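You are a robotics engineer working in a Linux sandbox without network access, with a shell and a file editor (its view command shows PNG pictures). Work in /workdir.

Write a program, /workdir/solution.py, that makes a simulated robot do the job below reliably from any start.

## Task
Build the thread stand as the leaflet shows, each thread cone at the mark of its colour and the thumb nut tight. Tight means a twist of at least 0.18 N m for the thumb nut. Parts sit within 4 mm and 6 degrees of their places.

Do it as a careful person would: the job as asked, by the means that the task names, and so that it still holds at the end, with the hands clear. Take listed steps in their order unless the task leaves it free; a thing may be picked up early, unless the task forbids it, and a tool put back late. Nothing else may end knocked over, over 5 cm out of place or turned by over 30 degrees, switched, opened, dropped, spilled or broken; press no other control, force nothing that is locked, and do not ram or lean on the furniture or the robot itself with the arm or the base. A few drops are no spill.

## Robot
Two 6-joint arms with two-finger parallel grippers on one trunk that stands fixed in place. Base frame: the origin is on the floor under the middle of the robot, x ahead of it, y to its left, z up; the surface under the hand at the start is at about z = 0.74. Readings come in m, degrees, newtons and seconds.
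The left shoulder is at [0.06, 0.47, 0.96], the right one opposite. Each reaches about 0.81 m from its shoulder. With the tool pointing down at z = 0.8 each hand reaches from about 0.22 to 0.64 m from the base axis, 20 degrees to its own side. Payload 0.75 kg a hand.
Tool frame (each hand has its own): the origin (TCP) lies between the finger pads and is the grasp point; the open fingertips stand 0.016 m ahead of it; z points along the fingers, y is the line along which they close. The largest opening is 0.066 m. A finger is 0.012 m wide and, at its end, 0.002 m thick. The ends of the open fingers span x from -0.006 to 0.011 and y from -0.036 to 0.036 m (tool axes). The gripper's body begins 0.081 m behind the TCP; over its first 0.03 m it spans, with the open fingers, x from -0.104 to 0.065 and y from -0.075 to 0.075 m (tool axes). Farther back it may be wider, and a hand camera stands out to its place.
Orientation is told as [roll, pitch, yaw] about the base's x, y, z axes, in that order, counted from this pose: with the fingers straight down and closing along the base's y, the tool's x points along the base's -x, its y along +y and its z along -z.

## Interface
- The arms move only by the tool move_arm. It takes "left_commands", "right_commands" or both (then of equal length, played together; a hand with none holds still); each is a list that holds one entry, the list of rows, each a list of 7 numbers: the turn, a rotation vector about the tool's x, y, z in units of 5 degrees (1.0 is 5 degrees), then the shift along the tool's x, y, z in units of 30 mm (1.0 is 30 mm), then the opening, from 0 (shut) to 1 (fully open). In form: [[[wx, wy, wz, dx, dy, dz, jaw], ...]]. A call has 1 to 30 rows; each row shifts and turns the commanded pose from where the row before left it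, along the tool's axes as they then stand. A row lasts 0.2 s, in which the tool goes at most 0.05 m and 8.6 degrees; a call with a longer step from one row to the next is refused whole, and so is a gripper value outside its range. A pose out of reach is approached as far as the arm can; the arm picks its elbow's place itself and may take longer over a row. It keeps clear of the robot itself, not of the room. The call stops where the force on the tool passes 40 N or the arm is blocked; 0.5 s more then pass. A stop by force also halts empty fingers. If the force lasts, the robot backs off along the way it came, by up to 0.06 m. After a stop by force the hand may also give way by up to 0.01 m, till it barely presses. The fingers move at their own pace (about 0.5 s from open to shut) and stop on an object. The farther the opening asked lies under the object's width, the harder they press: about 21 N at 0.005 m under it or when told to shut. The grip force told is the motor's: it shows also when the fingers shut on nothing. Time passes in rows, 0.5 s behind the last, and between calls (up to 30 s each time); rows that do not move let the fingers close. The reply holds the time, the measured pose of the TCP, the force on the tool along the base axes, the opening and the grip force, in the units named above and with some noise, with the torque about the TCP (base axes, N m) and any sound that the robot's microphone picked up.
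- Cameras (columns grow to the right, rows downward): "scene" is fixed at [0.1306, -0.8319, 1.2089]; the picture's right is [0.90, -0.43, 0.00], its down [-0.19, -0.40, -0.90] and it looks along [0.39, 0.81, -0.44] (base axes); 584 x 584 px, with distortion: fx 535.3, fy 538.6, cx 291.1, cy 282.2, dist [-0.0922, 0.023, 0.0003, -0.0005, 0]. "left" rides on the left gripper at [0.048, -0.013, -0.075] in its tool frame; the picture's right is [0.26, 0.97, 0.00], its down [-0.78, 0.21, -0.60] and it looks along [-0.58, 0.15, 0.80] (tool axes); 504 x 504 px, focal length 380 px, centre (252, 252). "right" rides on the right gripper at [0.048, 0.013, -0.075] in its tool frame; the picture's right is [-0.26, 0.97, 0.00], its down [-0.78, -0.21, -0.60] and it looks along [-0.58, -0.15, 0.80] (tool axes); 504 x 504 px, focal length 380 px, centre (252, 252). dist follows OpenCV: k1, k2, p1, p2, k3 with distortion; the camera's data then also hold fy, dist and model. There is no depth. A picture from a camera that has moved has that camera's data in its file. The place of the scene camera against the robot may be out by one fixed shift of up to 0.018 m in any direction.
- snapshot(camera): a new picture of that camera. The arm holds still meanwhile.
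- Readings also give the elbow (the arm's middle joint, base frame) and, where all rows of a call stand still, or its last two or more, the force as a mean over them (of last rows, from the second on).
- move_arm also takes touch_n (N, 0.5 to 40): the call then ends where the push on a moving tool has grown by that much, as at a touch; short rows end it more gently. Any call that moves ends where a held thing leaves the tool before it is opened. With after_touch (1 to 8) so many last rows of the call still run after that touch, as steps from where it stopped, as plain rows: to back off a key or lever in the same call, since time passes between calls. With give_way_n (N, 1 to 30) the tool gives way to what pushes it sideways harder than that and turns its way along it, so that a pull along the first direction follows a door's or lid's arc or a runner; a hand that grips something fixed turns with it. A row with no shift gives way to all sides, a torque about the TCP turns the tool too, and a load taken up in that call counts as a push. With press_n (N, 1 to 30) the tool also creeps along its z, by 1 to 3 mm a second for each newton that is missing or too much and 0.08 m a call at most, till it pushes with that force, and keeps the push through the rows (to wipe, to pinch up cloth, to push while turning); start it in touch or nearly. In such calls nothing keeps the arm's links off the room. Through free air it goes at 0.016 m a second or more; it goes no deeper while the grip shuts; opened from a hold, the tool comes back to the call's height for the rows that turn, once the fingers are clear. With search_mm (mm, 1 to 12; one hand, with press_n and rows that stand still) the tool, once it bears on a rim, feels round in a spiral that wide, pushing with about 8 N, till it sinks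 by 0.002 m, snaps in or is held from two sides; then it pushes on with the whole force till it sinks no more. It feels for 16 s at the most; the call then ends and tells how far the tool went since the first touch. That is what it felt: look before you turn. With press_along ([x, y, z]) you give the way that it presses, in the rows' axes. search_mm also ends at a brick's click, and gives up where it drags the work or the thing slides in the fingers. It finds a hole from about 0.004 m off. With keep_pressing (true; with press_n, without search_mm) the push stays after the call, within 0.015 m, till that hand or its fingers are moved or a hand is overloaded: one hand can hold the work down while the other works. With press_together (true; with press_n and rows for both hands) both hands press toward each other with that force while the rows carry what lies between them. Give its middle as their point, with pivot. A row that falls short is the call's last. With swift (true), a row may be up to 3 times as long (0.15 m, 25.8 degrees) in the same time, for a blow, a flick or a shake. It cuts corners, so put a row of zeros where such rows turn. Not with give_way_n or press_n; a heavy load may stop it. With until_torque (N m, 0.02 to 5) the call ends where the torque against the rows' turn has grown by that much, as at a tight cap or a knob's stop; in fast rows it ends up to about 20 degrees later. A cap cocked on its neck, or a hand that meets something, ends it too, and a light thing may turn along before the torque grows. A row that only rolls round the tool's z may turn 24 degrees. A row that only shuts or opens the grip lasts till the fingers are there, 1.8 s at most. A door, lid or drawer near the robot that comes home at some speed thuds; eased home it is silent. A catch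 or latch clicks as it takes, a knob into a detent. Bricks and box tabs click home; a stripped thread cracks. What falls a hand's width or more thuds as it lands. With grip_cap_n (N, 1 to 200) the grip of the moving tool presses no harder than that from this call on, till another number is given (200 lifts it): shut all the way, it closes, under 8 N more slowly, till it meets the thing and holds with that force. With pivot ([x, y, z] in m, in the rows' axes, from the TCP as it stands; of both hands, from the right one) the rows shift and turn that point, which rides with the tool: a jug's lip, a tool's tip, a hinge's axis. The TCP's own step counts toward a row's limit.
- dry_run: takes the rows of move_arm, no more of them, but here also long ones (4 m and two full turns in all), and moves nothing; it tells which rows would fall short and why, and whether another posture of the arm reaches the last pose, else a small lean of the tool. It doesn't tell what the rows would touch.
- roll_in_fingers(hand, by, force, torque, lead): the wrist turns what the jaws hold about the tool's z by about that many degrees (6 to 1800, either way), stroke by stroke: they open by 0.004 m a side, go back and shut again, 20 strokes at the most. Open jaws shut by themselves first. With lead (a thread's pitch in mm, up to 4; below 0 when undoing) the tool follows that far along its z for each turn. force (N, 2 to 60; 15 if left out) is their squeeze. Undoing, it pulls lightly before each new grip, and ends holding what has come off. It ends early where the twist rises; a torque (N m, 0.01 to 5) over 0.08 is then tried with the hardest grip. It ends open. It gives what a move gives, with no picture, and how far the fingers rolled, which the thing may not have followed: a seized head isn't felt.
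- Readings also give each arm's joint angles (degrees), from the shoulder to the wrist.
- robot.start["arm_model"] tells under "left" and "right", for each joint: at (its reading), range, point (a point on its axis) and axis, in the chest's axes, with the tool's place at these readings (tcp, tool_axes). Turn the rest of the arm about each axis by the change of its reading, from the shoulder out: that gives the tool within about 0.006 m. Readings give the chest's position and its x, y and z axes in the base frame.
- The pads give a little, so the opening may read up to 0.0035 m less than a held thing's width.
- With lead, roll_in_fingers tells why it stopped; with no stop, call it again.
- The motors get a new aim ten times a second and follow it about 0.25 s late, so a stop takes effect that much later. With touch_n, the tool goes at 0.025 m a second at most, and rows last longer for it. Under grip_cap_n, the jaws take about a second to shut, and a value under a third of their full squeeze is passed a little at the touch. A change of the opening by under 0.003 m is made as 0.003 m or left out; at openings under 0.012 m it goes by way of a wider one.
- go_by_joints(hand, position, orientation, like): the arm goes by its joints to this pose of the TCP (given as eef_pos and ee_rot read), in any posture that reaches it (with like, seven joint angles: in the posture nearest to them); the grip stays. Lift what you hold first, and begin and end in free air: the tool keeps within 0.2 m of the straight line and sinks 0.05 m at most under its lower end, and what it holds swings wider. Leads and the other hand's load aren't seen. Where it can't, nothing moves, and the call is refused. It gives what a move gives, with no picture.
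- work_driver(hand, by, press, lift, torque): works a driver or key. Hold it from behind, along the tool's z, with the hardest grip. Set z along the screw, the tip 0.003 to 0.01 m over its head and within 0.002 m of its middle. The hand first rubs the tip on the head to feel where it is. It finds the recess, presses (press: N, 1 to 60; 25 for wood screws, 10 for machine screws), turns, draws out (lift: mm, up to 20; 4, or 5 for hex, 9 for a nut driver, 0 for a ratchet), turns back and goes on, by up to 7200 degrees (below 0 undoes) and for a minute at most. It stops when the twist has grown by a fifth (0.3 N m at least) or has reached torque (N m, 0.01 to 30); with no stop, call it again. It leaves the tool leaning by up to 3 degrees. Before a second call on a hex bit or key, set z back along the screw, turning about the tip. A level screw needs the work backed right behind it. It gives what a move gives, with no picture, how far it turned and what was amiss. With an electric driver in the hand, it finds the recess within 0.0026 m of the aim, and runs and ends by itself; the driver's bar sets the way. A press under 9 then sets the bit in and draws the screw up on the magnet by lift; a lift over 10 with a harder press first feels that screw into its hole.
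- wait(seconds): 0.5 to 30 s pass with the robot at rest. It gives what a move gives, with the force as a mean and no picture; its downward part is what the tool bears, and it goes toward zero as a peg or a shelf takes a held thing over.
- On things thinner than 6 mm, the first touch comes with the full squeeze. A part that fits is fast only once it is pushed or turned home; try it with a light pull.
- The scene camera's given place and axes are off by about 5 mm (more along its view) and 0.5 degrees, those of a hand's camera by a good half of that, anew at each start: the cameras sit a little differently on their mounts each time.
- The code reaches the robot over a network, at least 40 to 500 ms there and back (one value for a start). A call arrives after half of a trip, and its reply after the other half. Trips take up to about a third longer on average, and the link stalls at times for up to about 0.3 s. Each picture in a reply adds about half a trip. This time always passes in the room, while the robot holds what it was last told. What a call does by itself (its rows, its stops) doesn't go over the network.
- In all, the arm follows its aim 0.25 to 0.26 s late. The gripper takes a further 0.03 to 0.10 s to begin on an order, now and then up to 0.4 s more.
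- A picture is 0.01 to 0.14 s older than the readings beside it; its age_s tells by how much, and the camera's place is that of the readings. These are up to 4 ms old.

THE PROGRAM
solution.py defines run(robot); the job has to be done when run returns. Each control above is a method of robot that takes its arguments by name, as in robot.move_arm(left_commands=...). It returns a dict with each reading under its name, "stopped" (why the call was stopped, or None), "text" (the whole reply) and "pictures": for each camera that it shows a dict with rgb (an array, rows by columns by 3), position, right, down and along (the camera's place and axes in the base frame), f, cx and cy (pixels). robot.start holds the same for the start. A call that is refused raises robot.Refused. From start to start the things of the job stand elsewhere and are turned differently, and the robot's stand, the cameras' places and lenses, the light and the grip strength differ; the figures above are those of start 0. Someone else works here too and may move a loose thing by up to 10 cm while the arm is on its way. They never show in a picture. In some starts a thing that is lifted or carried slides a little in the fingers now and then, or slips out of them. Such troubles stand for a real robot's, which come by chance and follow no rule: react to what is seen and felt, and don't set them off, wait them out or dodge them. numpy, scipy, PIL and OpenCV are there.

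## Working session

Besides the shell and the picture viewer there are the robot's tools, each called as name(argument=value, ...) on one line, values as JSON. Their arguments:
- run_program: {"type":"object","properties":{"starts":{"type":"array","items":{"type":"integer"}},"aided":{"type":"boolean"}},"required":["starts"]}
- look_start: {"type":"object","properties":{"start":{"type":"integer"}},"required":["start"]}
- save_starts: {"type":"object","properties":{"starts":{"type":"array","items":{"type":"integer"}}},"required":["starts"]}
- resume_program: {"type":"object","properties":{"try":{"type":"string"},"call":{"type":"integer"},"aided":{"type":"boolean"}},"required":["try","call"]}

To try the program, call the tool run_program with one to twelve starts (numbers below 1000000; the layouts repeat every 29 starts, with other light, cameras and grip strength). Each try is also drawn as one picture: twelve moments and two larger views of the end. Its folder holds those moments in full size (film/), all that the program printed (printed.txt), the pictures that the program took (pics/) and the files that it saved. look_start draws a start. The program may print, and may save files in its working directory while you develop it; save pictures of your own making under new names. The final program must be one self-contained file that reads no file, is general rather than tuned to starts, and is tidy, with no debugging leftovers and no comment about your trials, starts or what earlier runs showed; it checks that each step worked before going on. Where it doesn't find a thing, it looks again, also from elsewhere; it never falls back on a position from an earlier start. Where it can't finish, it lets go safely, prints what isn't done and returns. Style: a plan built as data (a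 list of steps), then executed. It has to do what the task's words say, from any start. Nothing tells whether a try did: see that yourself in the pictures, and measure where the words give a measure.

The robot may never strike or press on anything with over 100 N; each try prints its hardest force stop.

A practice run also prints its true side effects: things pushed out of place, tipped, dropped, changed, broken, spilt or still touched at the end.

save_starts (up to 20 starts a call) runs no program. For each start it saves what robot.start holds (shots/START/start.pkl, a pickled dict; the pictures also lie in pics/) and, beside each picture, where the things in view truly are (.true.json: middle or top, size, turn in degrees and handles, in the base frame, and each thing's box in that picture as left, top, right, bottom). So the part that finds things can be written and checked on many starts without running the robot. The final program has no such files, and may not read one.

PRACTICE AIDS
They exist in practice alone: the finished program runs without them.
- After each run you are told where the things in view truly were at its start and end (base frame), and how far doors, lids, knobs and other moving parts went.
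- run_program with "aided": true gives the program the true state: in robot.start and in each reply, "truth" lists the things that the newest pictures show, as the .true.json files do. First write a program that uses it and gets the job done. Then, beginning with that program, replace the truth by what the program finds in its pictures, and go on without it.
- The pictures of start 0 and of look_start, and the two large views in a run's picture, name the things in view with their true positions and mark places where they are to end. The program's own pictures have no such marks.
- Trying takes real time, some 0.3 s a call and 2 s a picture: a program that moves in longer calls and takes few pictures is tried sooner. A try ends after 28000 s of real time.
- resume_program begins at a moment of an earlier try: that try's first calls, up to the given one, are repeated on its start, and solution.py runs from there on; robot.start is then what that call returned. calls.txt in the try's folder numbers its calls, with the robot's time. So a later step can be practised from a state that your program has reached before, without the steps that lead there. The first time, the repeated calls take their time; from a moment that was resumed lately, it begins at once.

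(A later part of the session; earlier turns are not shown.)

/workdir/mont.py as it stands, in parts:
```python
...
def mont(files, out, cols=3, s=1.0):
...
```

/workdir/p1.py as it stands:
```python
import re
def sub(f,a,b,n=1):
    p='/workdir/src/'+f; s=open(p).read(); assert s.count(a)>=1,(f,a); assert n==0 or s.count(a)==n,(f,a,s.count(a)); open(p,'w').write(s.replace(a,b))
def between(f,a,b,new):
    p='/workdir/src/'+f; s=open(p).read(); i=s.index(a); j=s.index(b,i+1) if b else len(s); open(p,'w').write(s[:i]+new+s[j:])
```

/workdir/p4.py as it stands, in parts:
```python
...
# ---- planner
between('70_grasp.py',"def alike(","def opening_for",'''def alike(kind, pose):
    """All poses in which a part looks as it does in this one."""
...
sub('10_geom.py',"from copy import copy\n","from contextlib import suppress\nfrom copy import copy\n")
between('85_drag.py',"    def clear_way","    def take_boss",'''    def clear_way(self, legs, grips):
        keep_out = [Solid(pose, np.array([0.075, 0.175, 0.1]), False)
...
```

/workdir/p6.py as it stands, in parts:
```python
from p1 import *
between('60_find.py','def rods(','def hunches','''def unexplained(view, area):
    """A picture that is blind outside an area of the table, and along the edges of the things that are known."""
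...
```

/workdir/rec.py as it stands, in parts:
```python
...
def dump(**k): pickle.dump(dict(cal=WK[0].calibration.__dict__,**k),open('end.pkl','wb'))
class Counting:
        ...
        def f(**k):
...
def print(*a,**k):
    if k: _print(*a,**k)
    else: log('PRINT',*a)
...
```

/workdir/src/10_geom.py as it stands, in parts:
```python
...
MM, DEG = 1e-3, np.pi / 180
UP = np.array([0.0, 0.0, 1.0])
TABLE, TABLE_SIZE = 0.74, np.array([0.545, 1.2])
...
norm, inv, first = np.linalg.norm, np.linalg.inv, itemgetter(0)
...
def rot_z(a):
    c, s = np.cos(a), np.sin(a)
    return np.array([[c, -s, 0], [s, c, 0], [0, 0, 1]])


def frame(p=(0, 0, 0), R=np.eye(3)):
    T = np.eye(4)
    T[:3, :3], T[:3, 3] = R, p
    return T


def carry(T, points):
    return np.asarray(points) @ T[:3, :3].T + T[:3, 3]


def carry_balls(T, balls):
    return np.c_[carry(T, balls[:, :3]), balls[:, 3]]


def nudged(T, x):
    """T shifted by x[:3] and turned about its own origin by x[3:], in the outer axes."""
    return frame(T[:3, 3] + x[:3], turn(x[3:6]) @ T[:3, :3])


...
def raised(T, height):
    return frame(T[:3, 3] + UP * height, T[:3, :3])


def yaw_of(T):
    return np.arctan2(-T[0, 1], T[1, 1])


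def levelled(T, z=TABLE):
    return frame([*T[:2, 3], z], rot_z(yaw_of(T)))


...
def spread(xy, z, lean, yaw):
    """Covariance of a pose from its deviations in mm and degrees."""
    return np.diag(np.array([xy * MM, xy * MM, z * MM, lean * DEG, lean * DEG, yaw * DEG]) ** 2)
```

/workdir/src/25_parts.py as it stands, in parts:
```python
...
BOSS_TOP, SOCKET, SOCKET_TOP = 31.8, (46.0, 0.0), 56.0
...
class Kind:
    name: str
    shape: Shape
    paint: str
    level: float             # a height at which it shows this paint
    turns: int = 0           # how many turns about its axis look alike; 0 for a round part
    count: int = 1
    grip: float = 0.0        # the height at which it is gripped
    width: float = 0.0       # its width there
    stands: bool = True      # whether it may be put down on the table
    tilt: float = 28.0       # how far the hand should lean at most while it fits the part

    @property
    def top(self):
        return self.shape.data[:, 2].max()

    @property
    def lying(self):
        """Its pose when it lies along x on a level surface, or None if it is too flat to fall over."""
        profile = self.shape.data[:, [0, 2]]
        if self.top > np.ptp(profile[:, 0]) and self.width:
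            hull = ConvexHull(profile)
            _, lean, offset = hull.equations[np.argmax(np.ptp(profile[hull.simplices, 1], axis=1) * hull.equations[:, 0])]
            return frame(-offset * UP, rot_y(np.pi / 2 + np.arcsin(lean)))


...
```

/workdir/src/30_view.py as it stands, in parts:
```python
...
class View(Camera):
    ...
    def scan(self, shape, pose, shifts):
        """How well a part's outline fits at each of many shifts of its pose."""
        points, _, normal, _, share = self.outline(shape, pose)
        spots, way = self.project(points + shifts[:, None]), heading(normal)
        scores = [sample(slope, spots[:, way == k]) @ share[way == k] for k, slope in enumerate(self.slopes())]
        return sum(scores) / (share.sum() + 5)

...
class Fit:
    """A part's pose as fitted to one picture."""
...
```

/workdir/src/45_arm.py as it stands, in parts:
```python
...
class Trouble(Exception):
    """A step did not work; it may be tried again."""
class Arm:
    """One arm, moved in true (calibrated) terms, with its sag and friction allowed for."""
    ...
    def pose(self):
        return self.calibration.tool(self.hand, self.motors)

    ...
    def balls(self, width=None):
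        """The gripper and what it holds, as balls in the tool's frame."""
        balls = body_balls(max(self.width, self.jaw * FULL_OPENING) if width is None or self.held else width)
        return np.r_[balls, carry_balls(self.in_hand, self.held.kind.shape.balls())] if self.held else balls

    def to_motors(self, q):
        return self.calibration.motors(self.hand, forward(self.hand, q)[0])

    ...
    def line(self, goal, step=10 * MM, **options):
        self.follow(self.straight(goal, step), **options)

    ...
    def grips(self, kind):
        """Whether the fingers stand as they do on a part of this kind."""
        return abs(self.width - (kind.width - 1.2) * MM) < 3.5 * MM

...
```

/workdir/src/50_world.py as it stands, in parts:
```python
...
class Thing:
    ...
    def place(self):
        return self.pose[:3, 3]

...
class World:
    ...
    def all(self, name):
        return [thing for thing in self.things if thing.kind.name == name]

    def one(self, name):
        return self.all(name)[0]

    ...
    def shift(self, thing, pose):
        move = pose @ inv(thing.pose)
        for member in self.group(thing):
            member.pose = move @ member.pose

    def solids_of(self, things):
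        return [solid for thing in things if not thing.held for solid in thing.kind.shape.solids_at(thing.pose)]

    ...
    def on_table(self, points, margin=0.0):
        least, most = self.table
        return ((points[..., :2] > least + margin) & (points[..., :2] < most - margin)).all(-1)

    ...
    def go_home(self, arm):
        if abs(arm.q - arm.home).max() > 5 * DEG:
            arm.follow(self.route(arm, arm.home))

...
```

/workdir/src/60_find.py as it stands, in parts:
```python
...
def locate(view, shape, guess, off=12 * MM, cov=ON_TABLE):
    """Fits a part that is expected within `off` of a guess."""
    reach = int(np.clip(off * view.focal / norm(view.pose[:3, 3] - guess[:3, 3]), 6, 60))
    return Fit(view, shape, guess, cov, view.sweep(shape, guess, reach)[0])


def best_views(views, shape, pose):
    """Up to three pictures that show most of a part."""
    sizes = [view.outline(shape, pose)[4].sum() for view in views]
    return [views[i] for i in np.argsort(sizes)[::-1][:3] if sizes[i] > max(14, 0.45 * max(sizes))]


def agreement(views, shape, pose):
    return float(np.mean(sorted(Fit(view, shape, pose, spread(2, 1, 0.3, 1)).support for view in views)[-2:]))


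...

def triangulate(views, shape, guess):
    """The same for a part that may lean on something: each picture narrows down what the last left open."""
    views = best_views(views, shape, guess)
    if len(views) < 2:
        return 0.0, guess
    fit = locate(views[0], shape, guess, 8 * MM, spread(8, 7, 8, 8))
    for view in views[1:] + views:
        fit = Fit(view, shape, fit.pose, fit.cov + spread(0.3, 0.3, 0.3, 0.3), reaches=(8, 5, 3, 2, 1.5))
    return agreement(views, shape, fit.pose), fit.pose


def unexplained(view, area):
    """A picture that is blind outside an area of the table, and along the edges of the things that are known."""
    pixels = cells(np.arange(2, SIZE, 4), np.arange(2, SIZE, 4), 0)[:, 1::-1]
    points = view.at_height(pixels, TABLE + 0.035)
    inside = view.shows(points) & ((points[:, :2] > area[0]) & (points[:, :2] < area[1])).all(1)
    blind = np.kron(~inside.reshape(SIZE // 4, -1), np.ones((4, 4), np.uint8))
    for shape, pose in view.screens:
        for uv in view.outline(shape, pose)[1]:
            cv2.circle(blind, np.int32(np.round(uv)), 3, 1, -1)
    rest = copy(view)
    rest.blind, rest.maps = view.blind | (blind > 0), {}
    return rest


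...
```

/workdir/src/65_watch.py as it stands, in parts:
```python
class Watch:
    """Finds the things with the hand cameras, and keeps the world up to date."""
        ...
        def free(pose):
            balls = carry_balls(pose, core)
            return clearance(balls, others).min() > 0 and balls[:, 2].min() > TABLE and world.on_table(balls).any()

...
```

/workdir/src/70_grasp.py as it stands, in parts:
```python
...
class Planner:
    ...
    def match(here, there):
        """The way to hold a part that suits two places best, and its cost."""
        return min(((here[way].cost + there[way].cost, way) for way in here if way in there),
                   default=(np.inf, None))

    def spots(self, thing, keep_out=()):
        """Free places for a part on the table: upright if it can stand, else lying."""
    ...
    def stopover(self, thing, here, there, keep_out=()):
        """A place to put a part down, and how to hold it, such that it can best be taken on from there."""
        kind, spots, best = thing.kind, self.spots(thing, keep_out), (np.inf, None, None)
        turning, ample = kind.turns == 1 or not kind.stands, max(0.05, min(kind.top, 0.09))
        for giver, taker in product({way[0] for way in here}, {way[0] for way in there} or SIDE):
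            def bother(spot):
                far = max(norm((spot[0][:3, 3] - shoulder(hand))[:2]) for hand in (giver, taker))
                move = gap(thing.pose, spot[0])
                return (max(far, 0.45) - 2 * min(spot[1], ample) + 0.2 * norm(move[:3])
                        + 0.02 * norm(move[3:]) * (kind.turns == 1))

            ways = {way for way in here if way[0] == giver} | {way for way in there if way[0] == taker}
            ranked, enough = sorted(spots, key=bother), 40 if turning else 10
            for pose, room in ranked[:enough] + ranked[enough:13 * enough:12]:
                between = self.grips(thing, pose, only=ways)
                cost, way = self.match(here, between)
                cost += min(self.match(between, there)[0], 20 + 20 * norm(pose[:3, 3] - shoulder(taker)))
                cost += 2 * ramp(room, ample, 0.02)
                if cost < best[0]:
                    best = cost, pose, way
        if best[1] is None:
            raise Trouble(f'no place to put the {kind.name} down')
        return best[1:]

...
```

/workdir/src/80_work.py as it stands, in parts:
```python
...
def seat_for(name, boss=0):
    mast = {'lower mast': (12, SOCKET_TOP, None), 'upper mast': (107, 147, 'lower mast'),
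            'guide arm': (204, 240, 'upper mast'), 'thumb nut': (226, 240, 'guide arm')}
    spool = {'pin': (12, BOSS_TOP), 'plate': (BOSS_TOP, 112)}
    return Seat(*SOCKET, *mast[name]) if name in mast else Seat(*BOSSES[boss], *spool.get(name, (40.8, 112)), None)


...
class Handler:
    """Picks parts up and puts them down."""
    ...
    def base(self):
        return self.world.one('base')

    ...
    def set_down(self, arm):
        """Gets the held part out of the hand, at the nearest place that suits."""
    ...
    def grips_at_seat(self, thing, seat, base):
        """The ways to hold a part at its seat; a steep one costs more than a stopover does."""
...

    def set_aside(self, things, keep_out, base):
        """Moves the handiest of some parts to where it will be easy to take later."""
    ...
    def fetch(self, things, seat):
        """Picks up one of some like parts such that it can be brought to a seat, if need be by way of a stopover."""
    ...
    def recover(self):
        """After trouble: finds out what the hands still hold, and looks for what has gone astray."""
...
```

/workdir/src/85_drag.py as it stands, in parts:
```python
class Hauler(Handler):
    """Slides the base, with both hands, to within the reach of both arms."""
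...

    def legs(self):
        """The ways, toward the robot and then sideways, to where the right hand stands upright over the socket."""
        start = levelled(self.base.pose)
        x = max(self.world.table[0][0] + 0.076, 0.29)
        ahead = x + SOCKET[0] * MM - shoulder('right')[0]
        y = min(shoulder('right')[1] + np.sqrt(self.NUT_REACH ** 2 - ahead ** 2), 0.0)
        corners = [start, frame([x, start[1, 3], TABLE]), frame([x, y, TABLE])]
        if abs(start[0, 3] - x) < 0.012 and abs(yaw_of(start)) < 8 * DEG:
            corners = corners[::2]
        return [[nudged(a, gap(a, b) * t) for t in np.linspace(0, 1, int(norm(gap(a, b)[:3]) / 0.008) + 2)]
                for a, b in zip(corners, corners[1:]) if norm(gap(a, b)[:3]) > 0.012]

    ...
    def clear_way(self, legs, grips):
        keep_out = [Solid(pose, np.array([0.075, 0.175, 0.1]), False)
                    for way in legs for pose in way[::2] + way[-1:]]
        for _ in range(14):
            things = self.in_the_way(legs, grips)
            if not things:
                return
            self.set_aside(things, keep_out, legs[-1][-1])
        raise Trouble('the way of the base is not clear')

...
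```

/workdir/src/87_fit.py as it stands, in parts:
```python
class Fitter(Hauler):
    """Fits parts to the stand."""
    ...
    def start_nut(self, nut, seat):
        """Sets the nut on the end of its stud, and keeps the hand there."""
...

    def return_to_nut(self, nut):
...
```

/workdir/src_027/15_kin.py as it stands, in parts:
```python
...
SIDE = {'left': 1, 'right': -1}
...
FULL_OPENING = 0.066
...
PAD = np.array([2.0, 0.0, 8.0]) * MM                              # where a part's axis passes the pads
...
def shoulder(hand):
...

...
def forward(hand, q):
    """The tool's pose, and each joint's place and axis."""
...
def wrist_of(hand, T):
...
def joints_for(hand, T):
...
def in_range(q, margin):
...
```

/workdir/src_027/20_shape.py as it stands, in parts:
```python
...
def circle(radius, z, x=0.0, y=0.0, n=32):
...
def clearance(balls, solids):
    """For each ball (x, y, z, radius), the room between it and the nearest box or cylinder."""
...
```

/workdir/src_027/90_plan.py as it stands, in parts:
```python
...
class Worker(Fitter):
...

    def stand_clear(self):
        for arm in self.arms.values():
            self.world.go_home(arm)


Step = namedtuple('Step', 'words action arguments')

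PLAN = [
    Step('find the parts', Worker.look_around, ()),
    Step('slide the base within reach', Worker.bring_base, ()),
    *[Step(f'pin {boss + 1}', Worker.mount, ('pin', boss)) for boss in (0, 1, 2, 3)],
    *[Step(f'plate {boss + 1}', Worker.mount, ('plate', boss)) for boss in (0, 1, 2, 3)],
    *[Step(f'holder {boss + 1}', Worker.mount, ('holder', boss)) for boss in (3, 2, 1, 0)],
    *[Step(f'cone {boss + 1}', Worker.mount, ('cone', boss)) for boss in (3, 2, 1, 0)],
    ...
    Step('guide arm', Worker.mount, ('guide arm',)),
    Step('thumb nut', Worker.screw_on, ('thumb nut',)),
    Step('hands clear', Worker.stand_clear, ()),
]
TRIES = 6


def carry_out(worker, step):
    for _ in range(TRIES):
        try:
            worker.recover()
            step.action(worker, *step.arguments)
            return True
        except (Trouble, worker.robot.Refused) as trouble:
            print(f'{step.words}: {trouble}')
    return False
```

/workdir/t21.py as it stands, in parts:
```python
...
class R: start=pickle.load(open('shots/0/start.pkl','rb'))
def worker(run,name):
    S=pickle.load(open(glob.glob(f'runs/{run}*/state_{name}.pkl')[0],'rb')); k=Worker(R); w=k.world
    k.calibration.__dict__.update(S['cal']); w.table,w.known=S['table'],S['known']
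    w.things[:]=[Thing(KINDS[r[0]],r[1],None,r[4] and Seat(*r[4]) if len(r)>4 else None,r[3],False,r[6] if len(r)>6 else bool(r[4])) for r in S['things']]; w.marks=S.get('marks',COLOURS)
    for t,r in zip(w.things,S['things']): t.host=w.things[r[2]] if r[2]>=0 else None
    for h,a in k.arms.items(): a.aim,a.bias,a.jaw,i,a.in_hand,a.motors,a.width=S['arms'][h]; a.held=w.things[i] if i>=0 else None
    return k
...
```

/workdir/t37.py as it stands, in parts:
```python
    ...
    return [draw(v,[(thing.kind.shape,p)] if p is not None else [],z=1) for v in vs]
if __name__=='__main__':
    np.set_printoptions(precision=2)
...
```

View /workdir/v/a.png

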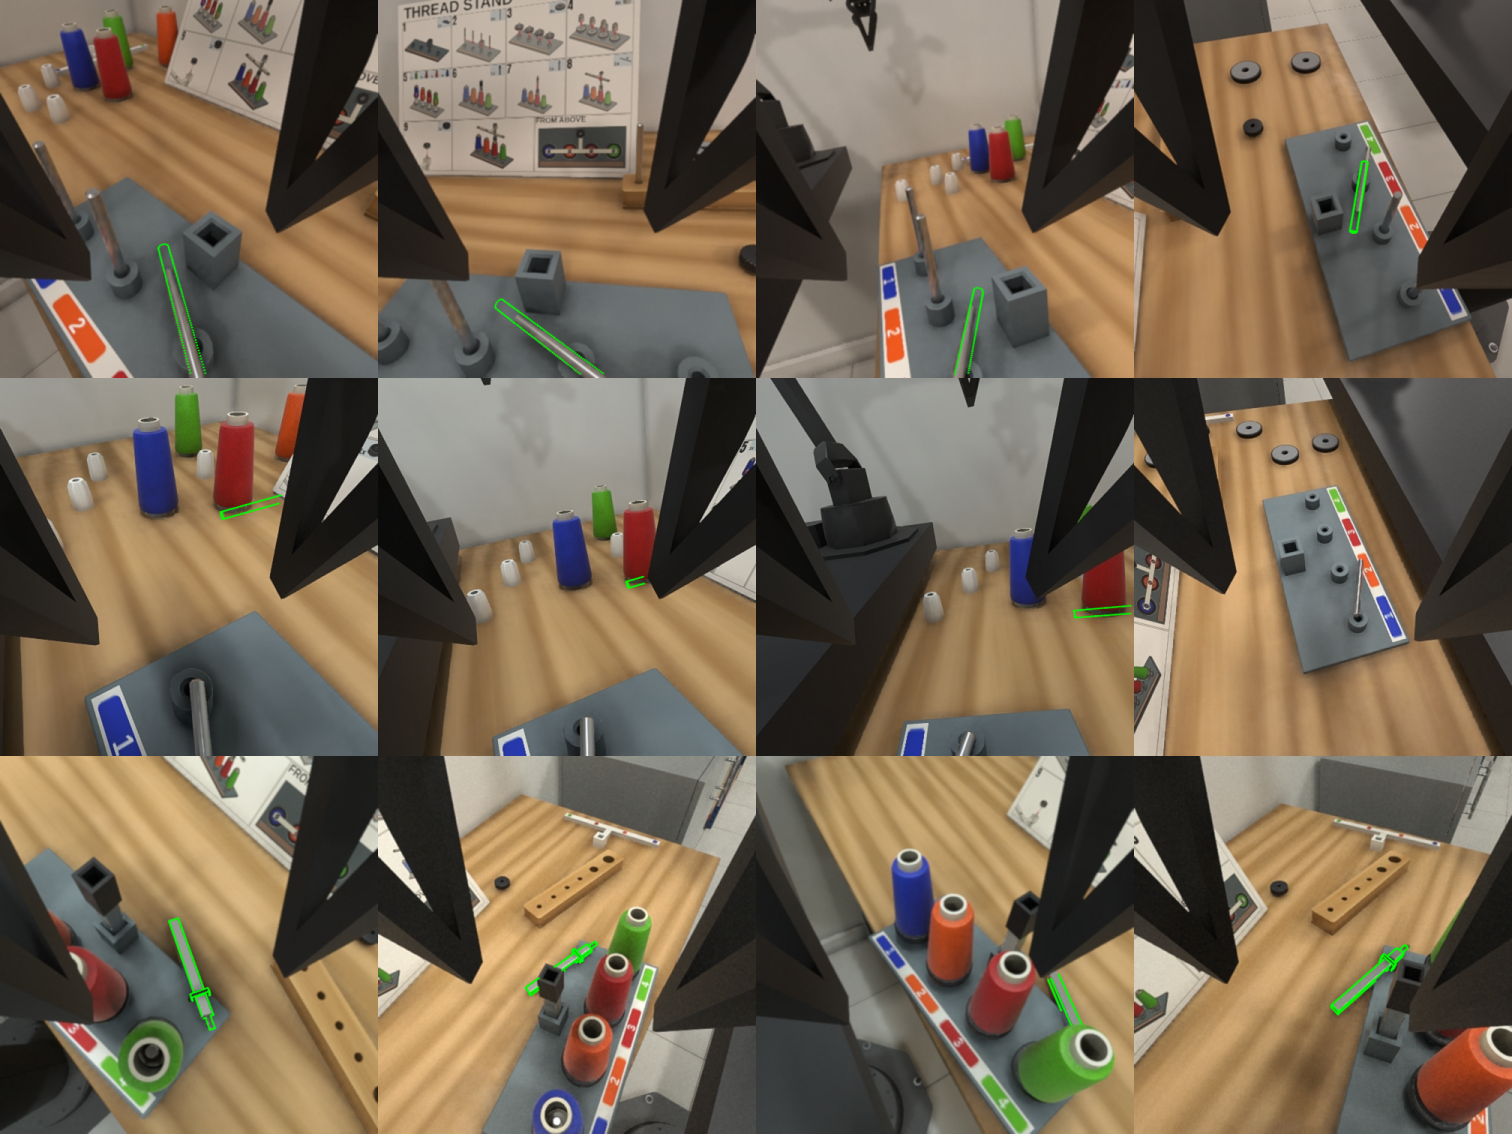

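```bash
cd /workdir && cat > p7.py <<'E'
from p1 import *
between('60_find.py','def triangulate','def unexplained','''def triangulate(views, shape, guess):
    """The same for a part that may lean on something: each picture narrows down what the last left open."""
    views, slides = best_views(views, shape, guess), np.arange(-30, 31)[:, None] * MM
    if len(views) < 2:
        return 0.0, guess
    fit = locate(views[0], shape, guess, 8 * MM, spread(8, 7, 8, 8))
    for view in views[1:] + views[:1]:
        fit = Fit(view, shape, fit.pose, fit.cov + spread(0.3, 0.3, 0.3, 0.3), reaches=(8, 5, 3, 2, 1.5))
    scores = sum(view.scan(shape, fit.pose, slides * fit.pose[:3, 2]) for view in views)
    fit.pose = fit.pose @ frame(slides[scores.argmax()] * UP)
    for view in views:
        fit = Fit(view, shape, fit.pose, fit.cov + spread(0.5, 0.5, 0.5, 0.5))
    return agreement(views, shape, fit.pose), fit.pose


''')
between('90_plan.py','def carry_out',None,'''def carry_out(worker, step):
    """Tries a step until it has worked; tells whether it has."""
    for _ in range(TRIES):
        try:
            worker.recover()
            step.action(worker, *step.arguments)
            return True
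        except (Trouble, worker.robot.Refused) as trouble:
            print(f'{step.words}: {trouble}')
    return False


def run(robot):
    worker = Worker(robot)
    for done, step in enumerate(PLAN):
        if not carry_out(worker, step):
            carry_out(worker, GIVE_UP)
            print('Not done: ' + ', '.join(step.words for step in PLAN[done:]) + '.')
            return
    print('The thread stand is built.')
''')
sub('90_plan.py','TRIES = 6\n',"GIVE_UP = Step('let go', Worker.give_up, ())\nTRIES = 6\n")
sub('90_plan.py','''            self.world.go_home(arm)

''','''            self.world.go_home(arm)

    def give_up(self):
        for arm in self.arms.values():
            if arm.held:
                self.set_down(arm)
        self.stand_clear()

''')
E
python p7.py; python t37.py | grep truth
cat > mock.py <<'E'
"""kinematic mock of the plan"""
from dev import *
import dev,t21,traceback
from t21 import worker
EV=[]; VERB=[False]
def ev(*a):
    EV.append(' '.join(map(str,a)))
    if VERB[0]: print('   ',EV[-1],flush=True)
def follow(s,path,free=True,wrench=None):
    k=K[0]; s.motors=s.to_motors(path[-1]); s.aim=s.motors
    if not in_range(path[-1],1*DEG) or norm(wrist_of(s.hand,forward(s.hand,path[-1])[0]))>.604: ev('RANGE',path[-1]/DEG)
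def grip(s,width):
    s.jaw=float(np.clip(width/FULL_OPENING,0,1)); s.width=width
    if width==0:
        p=carry(s.pose,PAD); w=K[0].world
        t=min((t for t in w.things if t.kind.width),key=lambda t:norm(carry(t.pose,UP*t.kind.grip*MM)-p)) if not s.held else s.held
        s.width=(t.kind.width-1.2)*MM if s.held or norm(carry(t.pose,UP*t.kind.grip*MM)-p)<.015 else .0225
def settle(s,goal,*a,**k): s.follow([joints_for(s.hand,goal)]); return 0
Arm.follow,Arm.grip,Arm.settle,Arm.look=follow,grip,settle,lambda s:None
def fit(s,view,thing,*a):
    if thing.upright: s.world.shift(thing,levelled(thing.pose))
    return True
Watch.fit=fit; Watch.fit_alone=lambda *a:True
def fit_held(s,v,arm): arm.held.pose=arm.part; return True
Watch.fit_held=fit_held; Watch.calibrate=lambda *a:None
def search(s,t): t.lost=False
Watch.search=search
def drag(s,way):
    for h,a in s.arms.items(): a.follow([joints_for(h,way[-1]@inv(way[0])@a.pose)])
    s.world.shift(s.base,way[-1])
Hauler.drag=drag
def sink(s,arm,pose,start,end): arm.line(raised(pose,end)@inv(arm.in_hand))
Fitter.sink=sink
def screw(s,name):
    nut=s.world.one(name); arm=s.start_nut(nut,seat_for(name)); arm.line(raised(arm.pose,.025)); s.return_to_nut(nut)
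for i,st in enumerate(PLAN):
    if st.words=='thumb nut': PLAN[i]=st._replace(action=screw)
_pick=Handler.pick
def pick(s,thing,way,tool):
    ev('pick',thing.kind.name,way[0][0],round(way[1]/DEG),(thing.place[:2]/MM).round()); return _pick(s,thing,way,tool)
Handler.pick=pick
_put=Handler.put_down
def put(s,arm,pose): ev('put',(pose[:2,3]/MM).round()); return _put(s,arm,pose)
Handler.put_down=put
K=[None]
class Ref(Exception): pass
t21.R.Refused=Ref
dev.print=lambda *a,**k: ev('PRINT',*a) if not k else __builtins__.print(*a,**k) if hasattr(__builtins__,'print') else __builtins__['print'](*a,**k)
def play(k,first=1,label='',last=99):
    K[0]=k; EV.clear(); t0=time.time(); ok=True; dev.TRIES=3
    for a in k.arms.values(): a.motors=a.aim=a.home.copy() if not a.held else a.motors
    for st in PLAN[first:last]:
        try: ok=carry_out(k,st)
        except Exception: ev('PRINT',traceback.format_exc()); ok=False
        if not ok: break
    picks=[e.split() for e in EV if e.startswith('pick')]
    steep=[e[5:] for e in EV if e.startswith('pick') and int(e.split('[')[0].split()[-1])>35]
    print(label,'OK' if ok else 'FAILED '+st.words,'%.0fs'%(time.time()-t0),'picks',len(picks),'steep',steep,sorted(set(e for e in EV if e[:5] in('PRINT','RANGE'))),flush=True)
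    return ok
def shuffle(k,rng):
    w=k.world; w.things[0].pose=nudged(w.things[0].pose,np.r_[rng.uniform(-.01,.01,2),0,0,0,rng.uniform(-4,4)*DEG])
    for t in w.things:
        if t.loose:
            for _ in range(300):
                p=frame(t.place+np.r_[rng.uniform(-.12,.12,2),0],rot_z(yaw_of(t.pose)+rng.uniform(-.5,.5)))
                b=carry_balls(p,t.kind.shape.balls(0))
                if w.on_table(b,.01).all() and clearance(b,w.solids_of([o for o in w.things if o is not t])).min()>.015 and min(norm((p[:3,3]-shoulder(h))[:2]) for h in SIDE)<.66: t.pose=p; break
if __name__=='__main__':
    np.set_printoptions(precision=1)
    for a in sys.argv[1:]:
        if a=='-v': VERB[0]=True; continue
        run,_,seed=a.partition(':'); k=worker(run+'/','s1') if 0 else worker(run,'s1')
        if seed: shuffle(k,np.random.default_rng(int(seed)))
        play(k,1,a)
E
sed -i "s#glob.glob(f'runs/{run}\*/state_{name}.pkl')\[0\]#rundir(run)+f'/state_{name}.pkl'#" t21.py; timeout 550 python mock.py -v 029_start12 2>&1 | tail -70
```

```text
027_start1 [57, 58, 59, 60] 0.59 10s (array([321.88, -55.87, 773.55]), array([ 0.44,  0.9 , -0.01])) truth [314, -79, 776]
027_start3 [69, 70, 71, 72] 0.41 10s (array([433.79, 235.28, 774.06]), array([ 0.97, -0.21,  0.12])) truth [257, 40, 767]
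029_start14 [196, 197, 198, 199] 0.68 16s (array([ 402.05, -127.25,  751.81]), array([-0.4 , -0.91,  0.1 ])) truth [402, -122, 758]
    pick plate r 0 [ 314. -195.]
    put [ 350. -306.]
    pick guide arm r 0 [298.  61.]
    put [ 440. -456.]
    pick pin r 10 [ 524. -197.]
    pick pin r 0 [ 524. -232.]
    pick pin r 0 [ 524. -267.]
    pick pin r 10 [ 524. -302.]
    pick plate r 10 [ 350. -306.]
    pick plate r 0 [ 446. -178.]
    pick plate r 0 [ 610. -367.]
    pick plate r 20 [ 672. -262.]
    pick holder l 28 [564. 308.]
    pick holder l 10 [393. 396.]
    pick holder l 0 [305. 328.]
    pick green cone l 20 [568. 496.]
    put [470.  -6.]
    pick holder l 10 [652. 482.]
    pick green cone r 20 [470.  -6.]
    pick red cone l 20 [427. 274.]
    pick orange cone l 20 [684. 364.]
    pick blue cone l 0 [488. 359.]
    pick lower mast r 0 [ 524. -387.]
    pick upper mast r 0 [ 524. -342.]
    pick guide arm r 0 [ 440. -456.]
    pick thumb nut r 0 [ 469. -312.]
029_start12 OK 49s picks 23 steep [] []
```

```bash
cd /workdir && (timeout 570 python mock.py 029_start14 029_start15 029_start18 029_start19 029_start21 029_start22 029_start23 029_start24 > a.txt 2>&1 & timeout 570 python mock.py 027_start1 027_start3 027_start4 027_start5 027_start6 027_start7 027_start10 027_start11 026_start2 > b.txt 2>&1; wait); cat a.txt b.txt | cut -c1-400
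```

```text
029_start14 OK 59s picks 25 steep ['holder l 42 [745. 365.]'] []
029_start15 OK 44s picks 25 steep ['holder l 42 [402. 452.]'] []
029_start18 OK 57s picks 24 steep [] []
029_start19 OK 47s picks 25 steep [] []
029_start21 OK 67s picks 26 steep [] []
029_start22 OK 50s picks 24 steep [] []
029_start23 FAILED guide arm 206s picks 49 steep [] ['PRINT guide arm: the guide arm cannot be reached']
029_start24 OK 39s picks 24 steep [] []
027_start1 OK 49s picks 25 steep [] []
027_start3 OK 77s picks 25 steep [] []
027_start4 OK 47s picks 23 steep [] []
027_start5 OK 37s picks 23 steep [] []
027_start6 OK 56s picks 23 steep [] []
027_start7 OK 52s picks 24 steep [] []
027_start10 OK 45s picks 24 steep [] []
027_start11 OK 47s picks 25 steep [] []
026_start2 OK 56s picks 24 steep [] []
```

```bash
cd /workdir && cat > t38.py <<'E'
from mock import *
def topview(w,extra=()):
    im=np.full((700,1400,3),255,np.uint8); f=lambda p:(int(700-p[1]*1000),int(900-p[0]*1000))
    cv2.rectangle(im,f(w.table[0]),f(w.table[1]),(0,120,200),1)
    for h in SIDE: cv2.circle(im,f(shoulder(h)),8,(0,0,0),-1); cv2.circle(im,f(shoulder(h)),594,(200,200,200),1)
    for t in w.things:
        for p in carry(t.pose,t.kind.shape.data[:,:3]): cv2.circle(im,f(p),1,{'blue':(255,0,0),'red':(0,0,220),'green':(0,180,0),'orange':(0,140,255)}.get(t.kind.paint,(90,90,90)),-1)
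    for B in extra:
        for b in B: cv2.circle(im,f(b),int(b[3]*1000),(255,0,255),1)
    return im
if __name__=='__main__':
    k=worker(sys.argv[1],'s1'); a=topview(k.world); VERB[0]=False; play(k,1,'',20); 
    print([e for e in EV if 'guide' in e]); pickle.dump([(t.kind.name,t.pose) for t in k.world.things],open('v/w.pkl','wb'))
    g=k.world.one('guide arm'); there=k.grips_at_seat(g,seat_for('guide arm'),k.base.pose); here=k.planner.grips(g,g.pose)
    print(k.base.place,g.place,yaw_of(g.pose)/DEG)
    for G in here,there: print({(w[0][0],round(w[1]/DEG),round(w[2]/DEG)):round(x.cost,1) for w,x in G.items()})
    b=topview(k.world); EV.clear()
    try: k.fetch([g],seat_for('guide arm'))
    except Trouble as e: print(e)
    print(EV); mont([a,b],'v/a.png',1,.7)
E
python t38.py 029_start23 | sed 's/np.float64//g'
```

```text
 OK 48s picks 28 steep [] []
['pick guide arm l 0 [369. 163.]']
[ 0.386 -0.092  0.74 ] [0.5   0.504 0.74 ] -90.00000000000001
{('l', 0, 0): (0.6), ('l', 0, 90): (0.0), ('l', 0, 180): (0.6), ('l', 10, 0): (1.3), ('l', 10, 90): (0.4), ('l', 10, 180): (1.3), ('l', 20, 0): (1.9), ('l', 20, 90): (0.9), ('l', 20, 180): (1.9), ('l', 28, 180): (2.4), ('l', 35, 180): (2.8), ('l', 42, 180): (3.2), ('l', 50, 180): (3.6), ('l', 60, 180): (4.1)}
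{('l', 50, 270): (11.6), ('l', 60, 270): (11.7), ('r', 0, 180): (1.8), ('r', 0, 270): (1.9), ('r', 10, 0): (1.1), ('r', 10, 90): (1.1), ('r', 20, 0): (1.4), ('r', 20, 90): (1.4), ('r', 28, 0): (1.9), ('r', 28, 90): (1.8), ('r', 35, 0): (10.3), ('r', 35, 90): (10.3), ('r', 42, 0): (10.8), ('r', 42, 90): (10.8), ('r', 50, 0): (11.4), ('r', 50, 90): (11.4), ('r', 60, 0): (12.2), ('r', 60, 90): (12.2)}
the guide arm cannot be reached
['pick guide arm l 0 [500. 504.]', 'put [440. 324.]', 'pick guide arm l 0 [440. 324.]', 'put [380. 354.]', 'pick guide arm l 0 [380. 354.]', 'put [410. 294.]', 'pick guide arm l 0 [410. 294.]', 'put [380. 354.]', 'pick guide arm l 0 [380. 354.]', 'put [410. 294.]', 'pick guide arm l 0 [410. 294.]', 'put [380. 354.]', 'pick guide arm l 0 [380. 354.]', 'put [410. 294.]']
```

View /workdir/v/a.png

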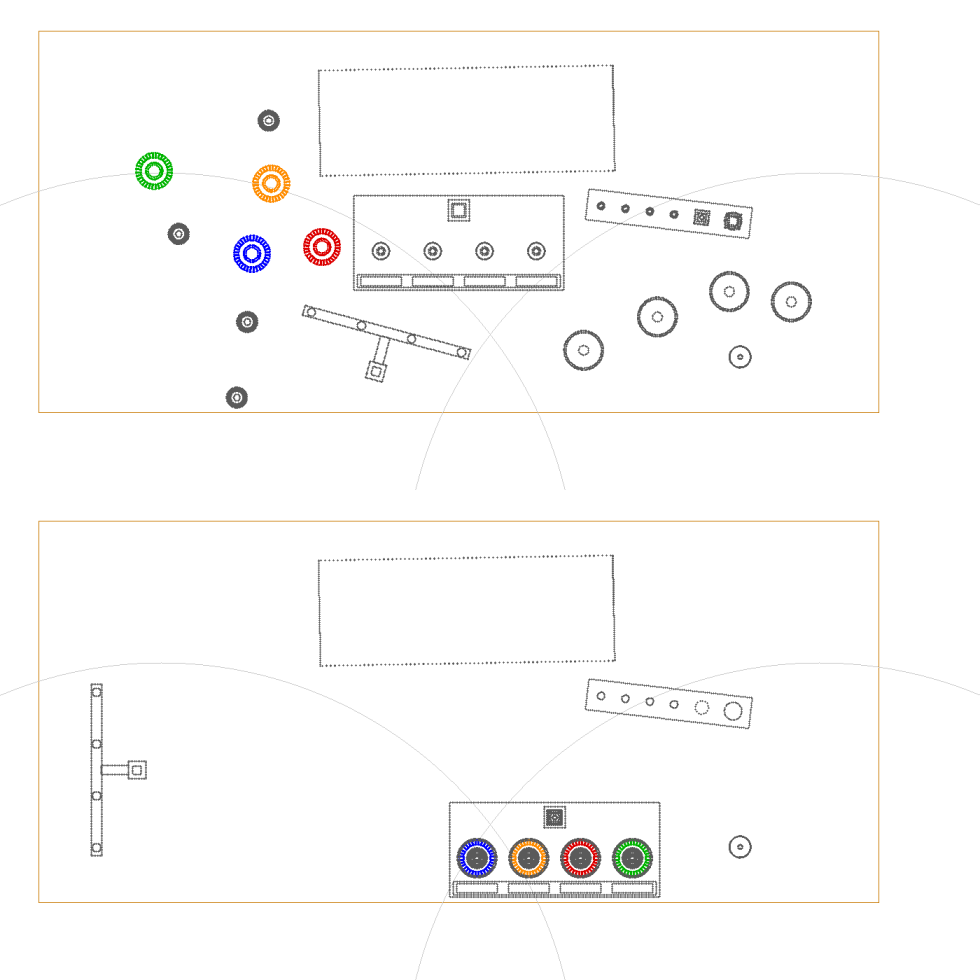

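```bash
cd /workdir && cat > p8.py <<'E'
from p1 import *
sub('90_plan.py','''    def stand_clear(self):
''','''    def lay_out(self, name):
        """Brings a part to the right hand's side of the base while nothing tall stands in the way."""
        thing = self.world.one(name)
        for _ in range(4):
            if thing.place[1] < self.base.place[1] - 0.08:
                return
            self.set_aside([thing], [], self.base.pose)
        raise Trouble(f'the {name} cannot be passed to the right hand')

    def stand_clear(self):
''')
sub('90_plan.py','''    *[Step(f'holder {boss + 1}\'''','''    *[Step(f'lay out the {name}', Worker.lay_out, (name,)) for name in ('guide arm', 'thumb nut')],
    *[Step(f'holder {boss + 1}\'''')
E
python p8.py; (timeout 570 python mock.py -v 029_start23 > a.txt 2>&1 & timeout 570 python mock.py -v 029_start15 > b.txt 2>&1; wait); cat a.txt | tr -s ' ' | tr '\n' ';'; echo; cat b.txt | tr -s ' ' | tr '\n' ';'
```

```text
 pick plate r 0 [ 447. -239.]; put [ 590. -456.]; pick plate r 0 [ 399. -134.]; put [ 380. -486.]; pick red cone l 0 [547. 240.]; put [410. 474.]; pick guide arm l 0 [369. 163.]; put [500. 504.]; pick pin r 10 [ 598. -228.]; pick pin r 20 [ 602. -193.]; pick pin r 20 [ 606. -159.]; pick pin r 0 [ 594. -263.]; pick plate r 10 [ 590. -456.]; pick plate r 0 [ 380. -486.]; pick plate r 0 [ 469. -430.]; pick plate r 0 [ 483. -342.]; pick guide arm l 0 [500. 504.]; put [380. 234.]; pick guide arm l 0 [380. 234.]; put [440. 234.]; pick guide arm l 0 [440. 234.]; put [380. 234.]; pick guide arm l 0 [380. 234.]; put [440. 234.]; PRINT lay out the guide arm: the guide arm cannot be passed to the right hand; pick guide arm l 0 [440. 234.]; put [380. 234.]; pick guide arm l 0 [380. 234.]; put [440. 234.]; pick guide arm l 0 [440.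 234.]; put [380. 234.]; pick guide arm l 0 [380. 234.]; put [440. 234.]; PRINT lay out the guide arm: the guide arm cannot be passed to the right hand; pick guide arm l 0 [440. 234.]; put [380. 234.]; pick guide arm l 0 [380. 234.]; put [440. 234.]; pick guide arm l 0 [440. 234.]; put [380. 234.]; pick guide arm l 0 [380. 234.]; put [440. 234.]; PRINT lay out the guide arm: the guide arm cannot be passed to the right hand;029_start23 FAILED lay out the guide arm 75s picks 24 steep [] ['PRINT lay out the guide arm: the guide arm cannot be passed to the right hand'];
 pick red cone l 0 [388. 240.]; put [594. 534.]; pick plate r 0 [ 360. -237.]; put [ 504. -456.]; pick guide arm r 20 [368. 61.]; put [ 654. -486.]; pick pin r 10 [ 557. -205.]; pick pin r 0 [ 558. -240.]; pick pin r 10 [ 556. -170.]; pick pin r 10 [ 559. -275.]; pick plate r 10 [ 400. -376.]; pick plate r 0 [ 504. -456.]; pick plate r 0 [ 473. -190.]; pick plate r 0 [ 318. -388.]; pick holder l 28 [588. 393.]; pick holder l 10 [507. 276.]; pick holder l 0 [332. 314.]; pick holder l 42 [402. 452.]; put [474. 384.]; pick holder l 0 [474. 384.]; pick green cone l 20 [471. 492.]; put [474. -6.]; pick green cone r 20 [474. -6.]; pick red cone l 20 [594. 534.]; pick orange cone l 20 [639. 257.]; pick blue cone l 0 [374. 381.]; pick lower mast r 0 [ 561. -360.]; pick upper mast r 0 [ 560. -315.]; pick guide arm r 10 [ 654. -486.]; pick thumb nut r 0 [ 493. -362.];029_start15 OK 43s picks 25 steep ['holder l 42 [402. 452.]'] [];
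```

```bash
cd /workdir && cat > t39.py <<'E'
from t38 import *
k=worker('029_start23','s1'); play(k,1,'',10)
g=k.world.one('guide arm'); there=k.grips_at_seat(g,seat_for('guide arm'),k.base.pose); here=k.planner.grips(g,g.pose)
S=k.planner.spots(g); print(len(S))
def far(s): return max(norm((s[0][:3,3]-shoulder(h))[:2]) for h in SIDE)
sh=lambda G:{(w[0][0],round(w[1]/DEG),round(w[2]/DEG)):round(float(x.cost),1) for w,x in G.items() if w[1]<50*DEG}
print(sh(here))
for s in sorted(S,key=far)[:10]:
    print(s[0][:2,3]/MM,round(yaw_of(s[0])/DEG),round(s[1]/MM),round(far(s),2),sh(k.planner.grips(g,s[0])))
E
python t39.py
```

```text
 OK 19s picks 12 steep [] []
225
{('l', 0, 0): 0.6, ('l', 0, 90): 0.0, ('l', 0, 180): 0.6, ('l', 10, 0): 1.3, ('l', 20, 0): 1.9}
[500.  -6.] 180 23 0.65 {('l', 35, 90): 2.6, ('l', 35, 180): 2.8, ('l', 42, 90): 2.9, ('r', 28, 180): 2.5, ('r', 28, 270): 2.3, ('r', 35, 180): 2.6, ('r', 35, 270): 2.4}
[500.  -6.] -135 23 0.65 {('l', 20, 90): 1.3, ('l', 28, 90): 1.0, ('l', 35, 90): 1.3, ('r', 20, 180): 1.1, ('r', 28, 180): 1.0}
[500.  24.] 180 34 0.66 {('l', 20, 90): 2.0, ('l', 20, 180): 2.0, ('l', 28, 90): 2.0, ('l', 28, 180): 2.1, ('l', 35, 90): 2.5, ('l', 35, 180): 2.5, ('l', 42, 90): 3.0, ('r', 42, 270): 3.1}
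[500.  24.] -135 22 0.66 {('l', 20, 90): 0.7, ('l', 28, 90): 0.9, ('l', 35, 90): 1.2, ('r', 28, 180): 1.2, ('r', 35, 180): 1.3}
[380. 114.] -135 39 0.67 {('l', 0, 0): 0.6, ('l', 0, 90): 0.0, ('l', 0, 180): 0.6, ('l', 10, 0): 1.2, ('l', 10, 90): 0.4, ('l', 10, 180): 1.3, ('l', 20, 0): 1.9, ('l', 20, 90): 0.8, ('l', 28, 0): 2.4, ('l', 35, 0): 2.8, ('l', 42, 0): 3.1}
[410. 114.] -135 39 0.68 {('l', 0, 0): 0.6, ('l', 0, 90): 0.0, ('l', 0, 180): 0.6, ('l', 10, 0): 1.2, ('l', 10, 90): 0.3, ('l', 10, 180): 1.2, ('l', 20, 0): 1.9, ('l', 20, 90): 0.7, ('l', 20, 180): 1.9, ('l', 28, 0): 2.3, ('l', 28, 180): 2.3, ('l', 35, 0): 2.7, ('l', 42, 0): 3.1}
[530.  24.] 180 38 0.68 {('l', 35, 90): 2.8, ('l', 35, 180): 2.6, ('l', 42, 90): 3.0, ('l', 42, 180): 2.9}
[500.  54.] 180 34 0.68 {('l', 10, 90): 1.6, ('l', 10, 180): 1.5, ('l', 20, 90): 1.5, ('l', 20, 180): 1.4, ('l', 28, 90): 2.0, ('l', 28, 180): 2.0, ('l', 35, 90): 2.6, ('l', 35, 180): 2.5, ('l', 42, 90): 3.1}
[500.  54.] -135 22 0.68 {('l', 10, 90): 0.8, ('l', 20, 90): 0.7, ('l', 28, 90): 1.0, ('l', 35, 90): 1.3, ('r', 35, 180): 1.6, ('r', 42, 180): 1.8}
[500.  54.] -90 29 0.68 {('l', 10, 0): 1.6, ('l', 10, 90): 1.5, ('l', 20, 0): 1.5, ('l', 20, 90): 1.4, ('l', 28, 0): 2.0, ('l', 28, 90): 2.0, ('l', 35, 0): 2.6, ('l', 35, 90): 2.5, ('l', 42, 0): 3.1}
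```

```bash
cd /workdir && cat > p9.py <<'E'
from p1 import *
sub('90_plan.py','''    *[Step(f'lay out the {name}', Worker.lay_out, (name,)) for name in ('guide arm', 'thumb nut')],
''','')
sub('90_plan.py','''    Step('slide the base''','''    *[Step(f'lay out the {name}', Worker.lay_out, (name,)) for name in ('guide arm', 'thumb nut')],
    Step('slide the base''')
between('90_plan.py','    def lay_out','    def stand_clear','''    def lay_out(self, name):
        """Passes a part to the right hand while the table between the arms is still free."""
        thing = self.world.one(name)
        for _ in range(4):
            if thing.place[1] < -0.15 or norm((thing.place - shoulder('right'))[:2]) < 0.64:
                return
            self.set_aside([thing], [], self.goal)
        raise Trouble(f'the {name} cannot be passed to the right hand')

''')
between('85_drag.py','    def legs(self):','        if abs(start[0, 3] - x)','''    @property
    def goal(self):
        """The place of the base at which the right hand stands upright over the socket."""
        x = max(self.world.table[0][0] + 0.076, 0.29)
        ahead = x + SOCKET[0] * MM - shoulder('right')[0]
        return frame([x, min(shoulder('right')[1] + np.sqrt(self.NUT_REACH ** 2 - ahead ** 2), 0.0), TABLE])

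    def legs(self):
        """The ways that are left to go: toward the robot, and then sideways."""
        start, x = levelled(self.base.pose), self.goal[0, 3]
        corners = [start, frame([x, start[1, 3], TABLE]), self.goal]
''')
sub('85_drag.py','self.set_aside(things, keep_out, legs[-1][-1])','self.set_aside(things, keep_out, self.goal)')
sub('70_grasp.py','''            ranked, enough = sorted(spots, key=bother), 40 if turning else 10
            for pose, room in ranked[:enough] + ranked[enough:13 * enough:12]:
''','''            ranked, enough = sorted(spots, key=bother), 40 if turning else 10
            for tried, (pose, room) in enumerate(ranked[:enough] + ranked[enough:13 * enough:5]):
                if tried >= 2 * enough and best[0] < 20:
                    break
''')
E
python p9.py; (timeout 570 python mock.py -v 029_start23 > a.txt 2>&1 & timeout 570 python mock.py -v 029_start21 > b.txt 2>&1; wait); cat a.txt | tr -s ' ' | tr '\n' ';'; echo; cat b.txt | tr -s ' ' | tr '\n' ';'
```

```text
 pick guide arm l 0 [369. 163.]; put [410. 54.]; pick plate r 0 [ 447. -239.]; put [ 590. -456.]; pick plate r 0 [ 399. -134.]; put [ 380. -486.]; pick red cone l 0 [547. 240.]; put [410. 474.]; pick guide arm r 35 [410. 54.]; put [ 710. -396.]; pick pin r 10 [ 598. -228.]; pick pin r 20 [ 602. -193.]; pick pin r 20 [ 606. -159.]; pick pin r 0 [ 594. -263.]; pick plate r 10 [ 590. -456.]; pick plate r 0 [ 380. -486.]; pick plate r 0 [ 469. -430.]; pick plate r 0 [ 483. -342.]; pick holder l 0 [332. 362.]; put [350. 114.]; pick holder r 28 [350. 114.]; pick holder l 28 [566. 445.]; pick holder l 10 [440. 347.]; pick orange cone l 10 [638. 312.]; put [410. 264.]; pick holder l 35 [728. 316.]; put [500. 534.]; pick holder l 0 [500. 534.]; pick green cone l 35 [656. 480.];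 put [500. -36.]; pick green cone r 20 [500. -36.]; pick red cone l 50 [410. 474.]; put [530. -96.]; pick red cone r 10 [530. -96.]; pick orange cone l 20 [410. 264.]; pick blue cone l 10 [537. 340.]; pick lower mast r 0 [ 584. -347.]; pick upper mast r 10 [ 589. -303.]; pick guide arm r 28 [ 710. -396.]; pick thumb nut r 0 [ 390. -357.];029_start23 OK 57s picks 30 steep ['red cone l 50 [410. 474.]'] [];
 pick red cone l 0 [359. 308.]; put [606. 474.]; pick guide arm r 0 [315. 53.]; put [ 546. -486.]; pick plate r 0 [ 290. -183.]; put [ 606. -336.]; pick holder l 0 [272. 226.]; put [366. 384.]; pick pin r 10 [ 506. -117.]; pick pin r 0 [ 504. -152.]; pick pin r 0 [ 503. -187.]; pick pin r 10 [ 502. -222.]; pick plate r 10 [ 606. -336.]; pick plate r 0 [ 399. -258.]; pick plate r 0 [ 317. -415.]; pick plate r 10 [ 268. -287.]; pick holder l 20 [270. 341.]; pick holder l 0 [366. 384.]; pick holder l 0 [380. 470.]; pick orange cone l 0 [605. 333.]; put [306. 324.]; pick holder l 20 [678. 335.]; pick green cone l 10 [466. 496.]; put [426. 24.]; pick green cone r 20 [426. 24.]; pick red cone l 10 [606. 474.]; pick orange cone l 0 [306. 324.]; pick blue cone l 0 [452. 316.]; pick lower mast r 0 [ 498. -307.]; pick upper mast r 0 [ 500. -262.]; pick guide arm r 10 [ 546. -486.]; pick thumb nut r 0 [ 378. -356.];029_start21 OK 60s picks 26 steep [] [];
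```

```bash
cd /workdir && cat > t40.py <<'E'
import glob,re,collections
R=collections.defaultdict(list)
for f in sorted(glob.glob('runs/02[79]*/dev.txt')+glob.glob('runs/03*/dev.txt')):
    cur=None
    for l in open(f):
        m=re.match(r'\[(\d+)\] pick (.*) (left|right) tilt (\d+)',l)
        if m: cur=[f.split('/')[1].replace('_start','_')+':'+m[1]]; R[(m[2].split()[-1] if 'cone' in m[2] else m[2],int(m[4]))].append(cur)
        elif cur and ('SLID' in l): cur.append('S'+re.sub(r'\s+',' ',l[l.index('[',8):l.index('SLID')]).replace('[ ','['))
        elif cur and 'left the tool' in l and 'STOPPED' in l: cur.append('LEFT')
        elif cur and 'NO ENTRY' in l: cur.append('N')
for k in sorted(R):
    print(k,len(R[k]),[' '.join(c[:4]) for c in R[k] if len(c)>1])
E
python t40.py | cut -c1-900
```

```text
('cone', 0) 22 []
('cone', 10) 10 []
('cone', 20) 10 ['029_19:581 S[1.6 0.5 5.6] [0.1 0.3 0. ] ']
('cone', 28) 3 ['029_24:505 LEFT']
('cone', 35) 3 ['027_4:494 LEFT']
('cone', 42) 1 ['027_5:480 LEFT']
('guide arm', 0) 16 []
('guide arm', 10) 2 ['027_11:109 LEFT']
('guide arm', 20) 3 []
('guide arm', 28) 3 []
('guide arm', 42) 1 []
('holder', 0) 31 []
('holder', 10) 12 []
('holder', 20) 13 []
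('holder', 28) 5 []
('holder', 42) 2 ['029_14:498 N N N']
('lower mast', 0) 8 []
('pin', 0) 34 ['029_21:239 S[0.5 0. -5. ] [0.3 -2. 0. ]  S[0.2 -0. -1. ] [0.2 -4.1 0.1] ', '029_22:245 S[-2.2 -0.2 -0. ] [0.4 -4.3 -0. ] ', '029_24:241 S[-0.8 -0.1 -1.1] [0.2 -4.1 -0. ] ']
('pin', 10) 30 ['029_21:283 N']
('pin', 20) 2 []
('plate', 0) 50 []
('plate', 10) 27 ['029_22:288 S[-1.3 0.3 2.6] [0.5 4.5 -0.3] ']
('plate', 20) 5 []
('plate', 28) 1 []
('plate', 35) 1 []
('thumb nut', 0) 5 ['027_1:747 LEFT']
('thumb nut', 10) 3 []
('upper mast', 0) 8 ['029_14:960 N N N']
```

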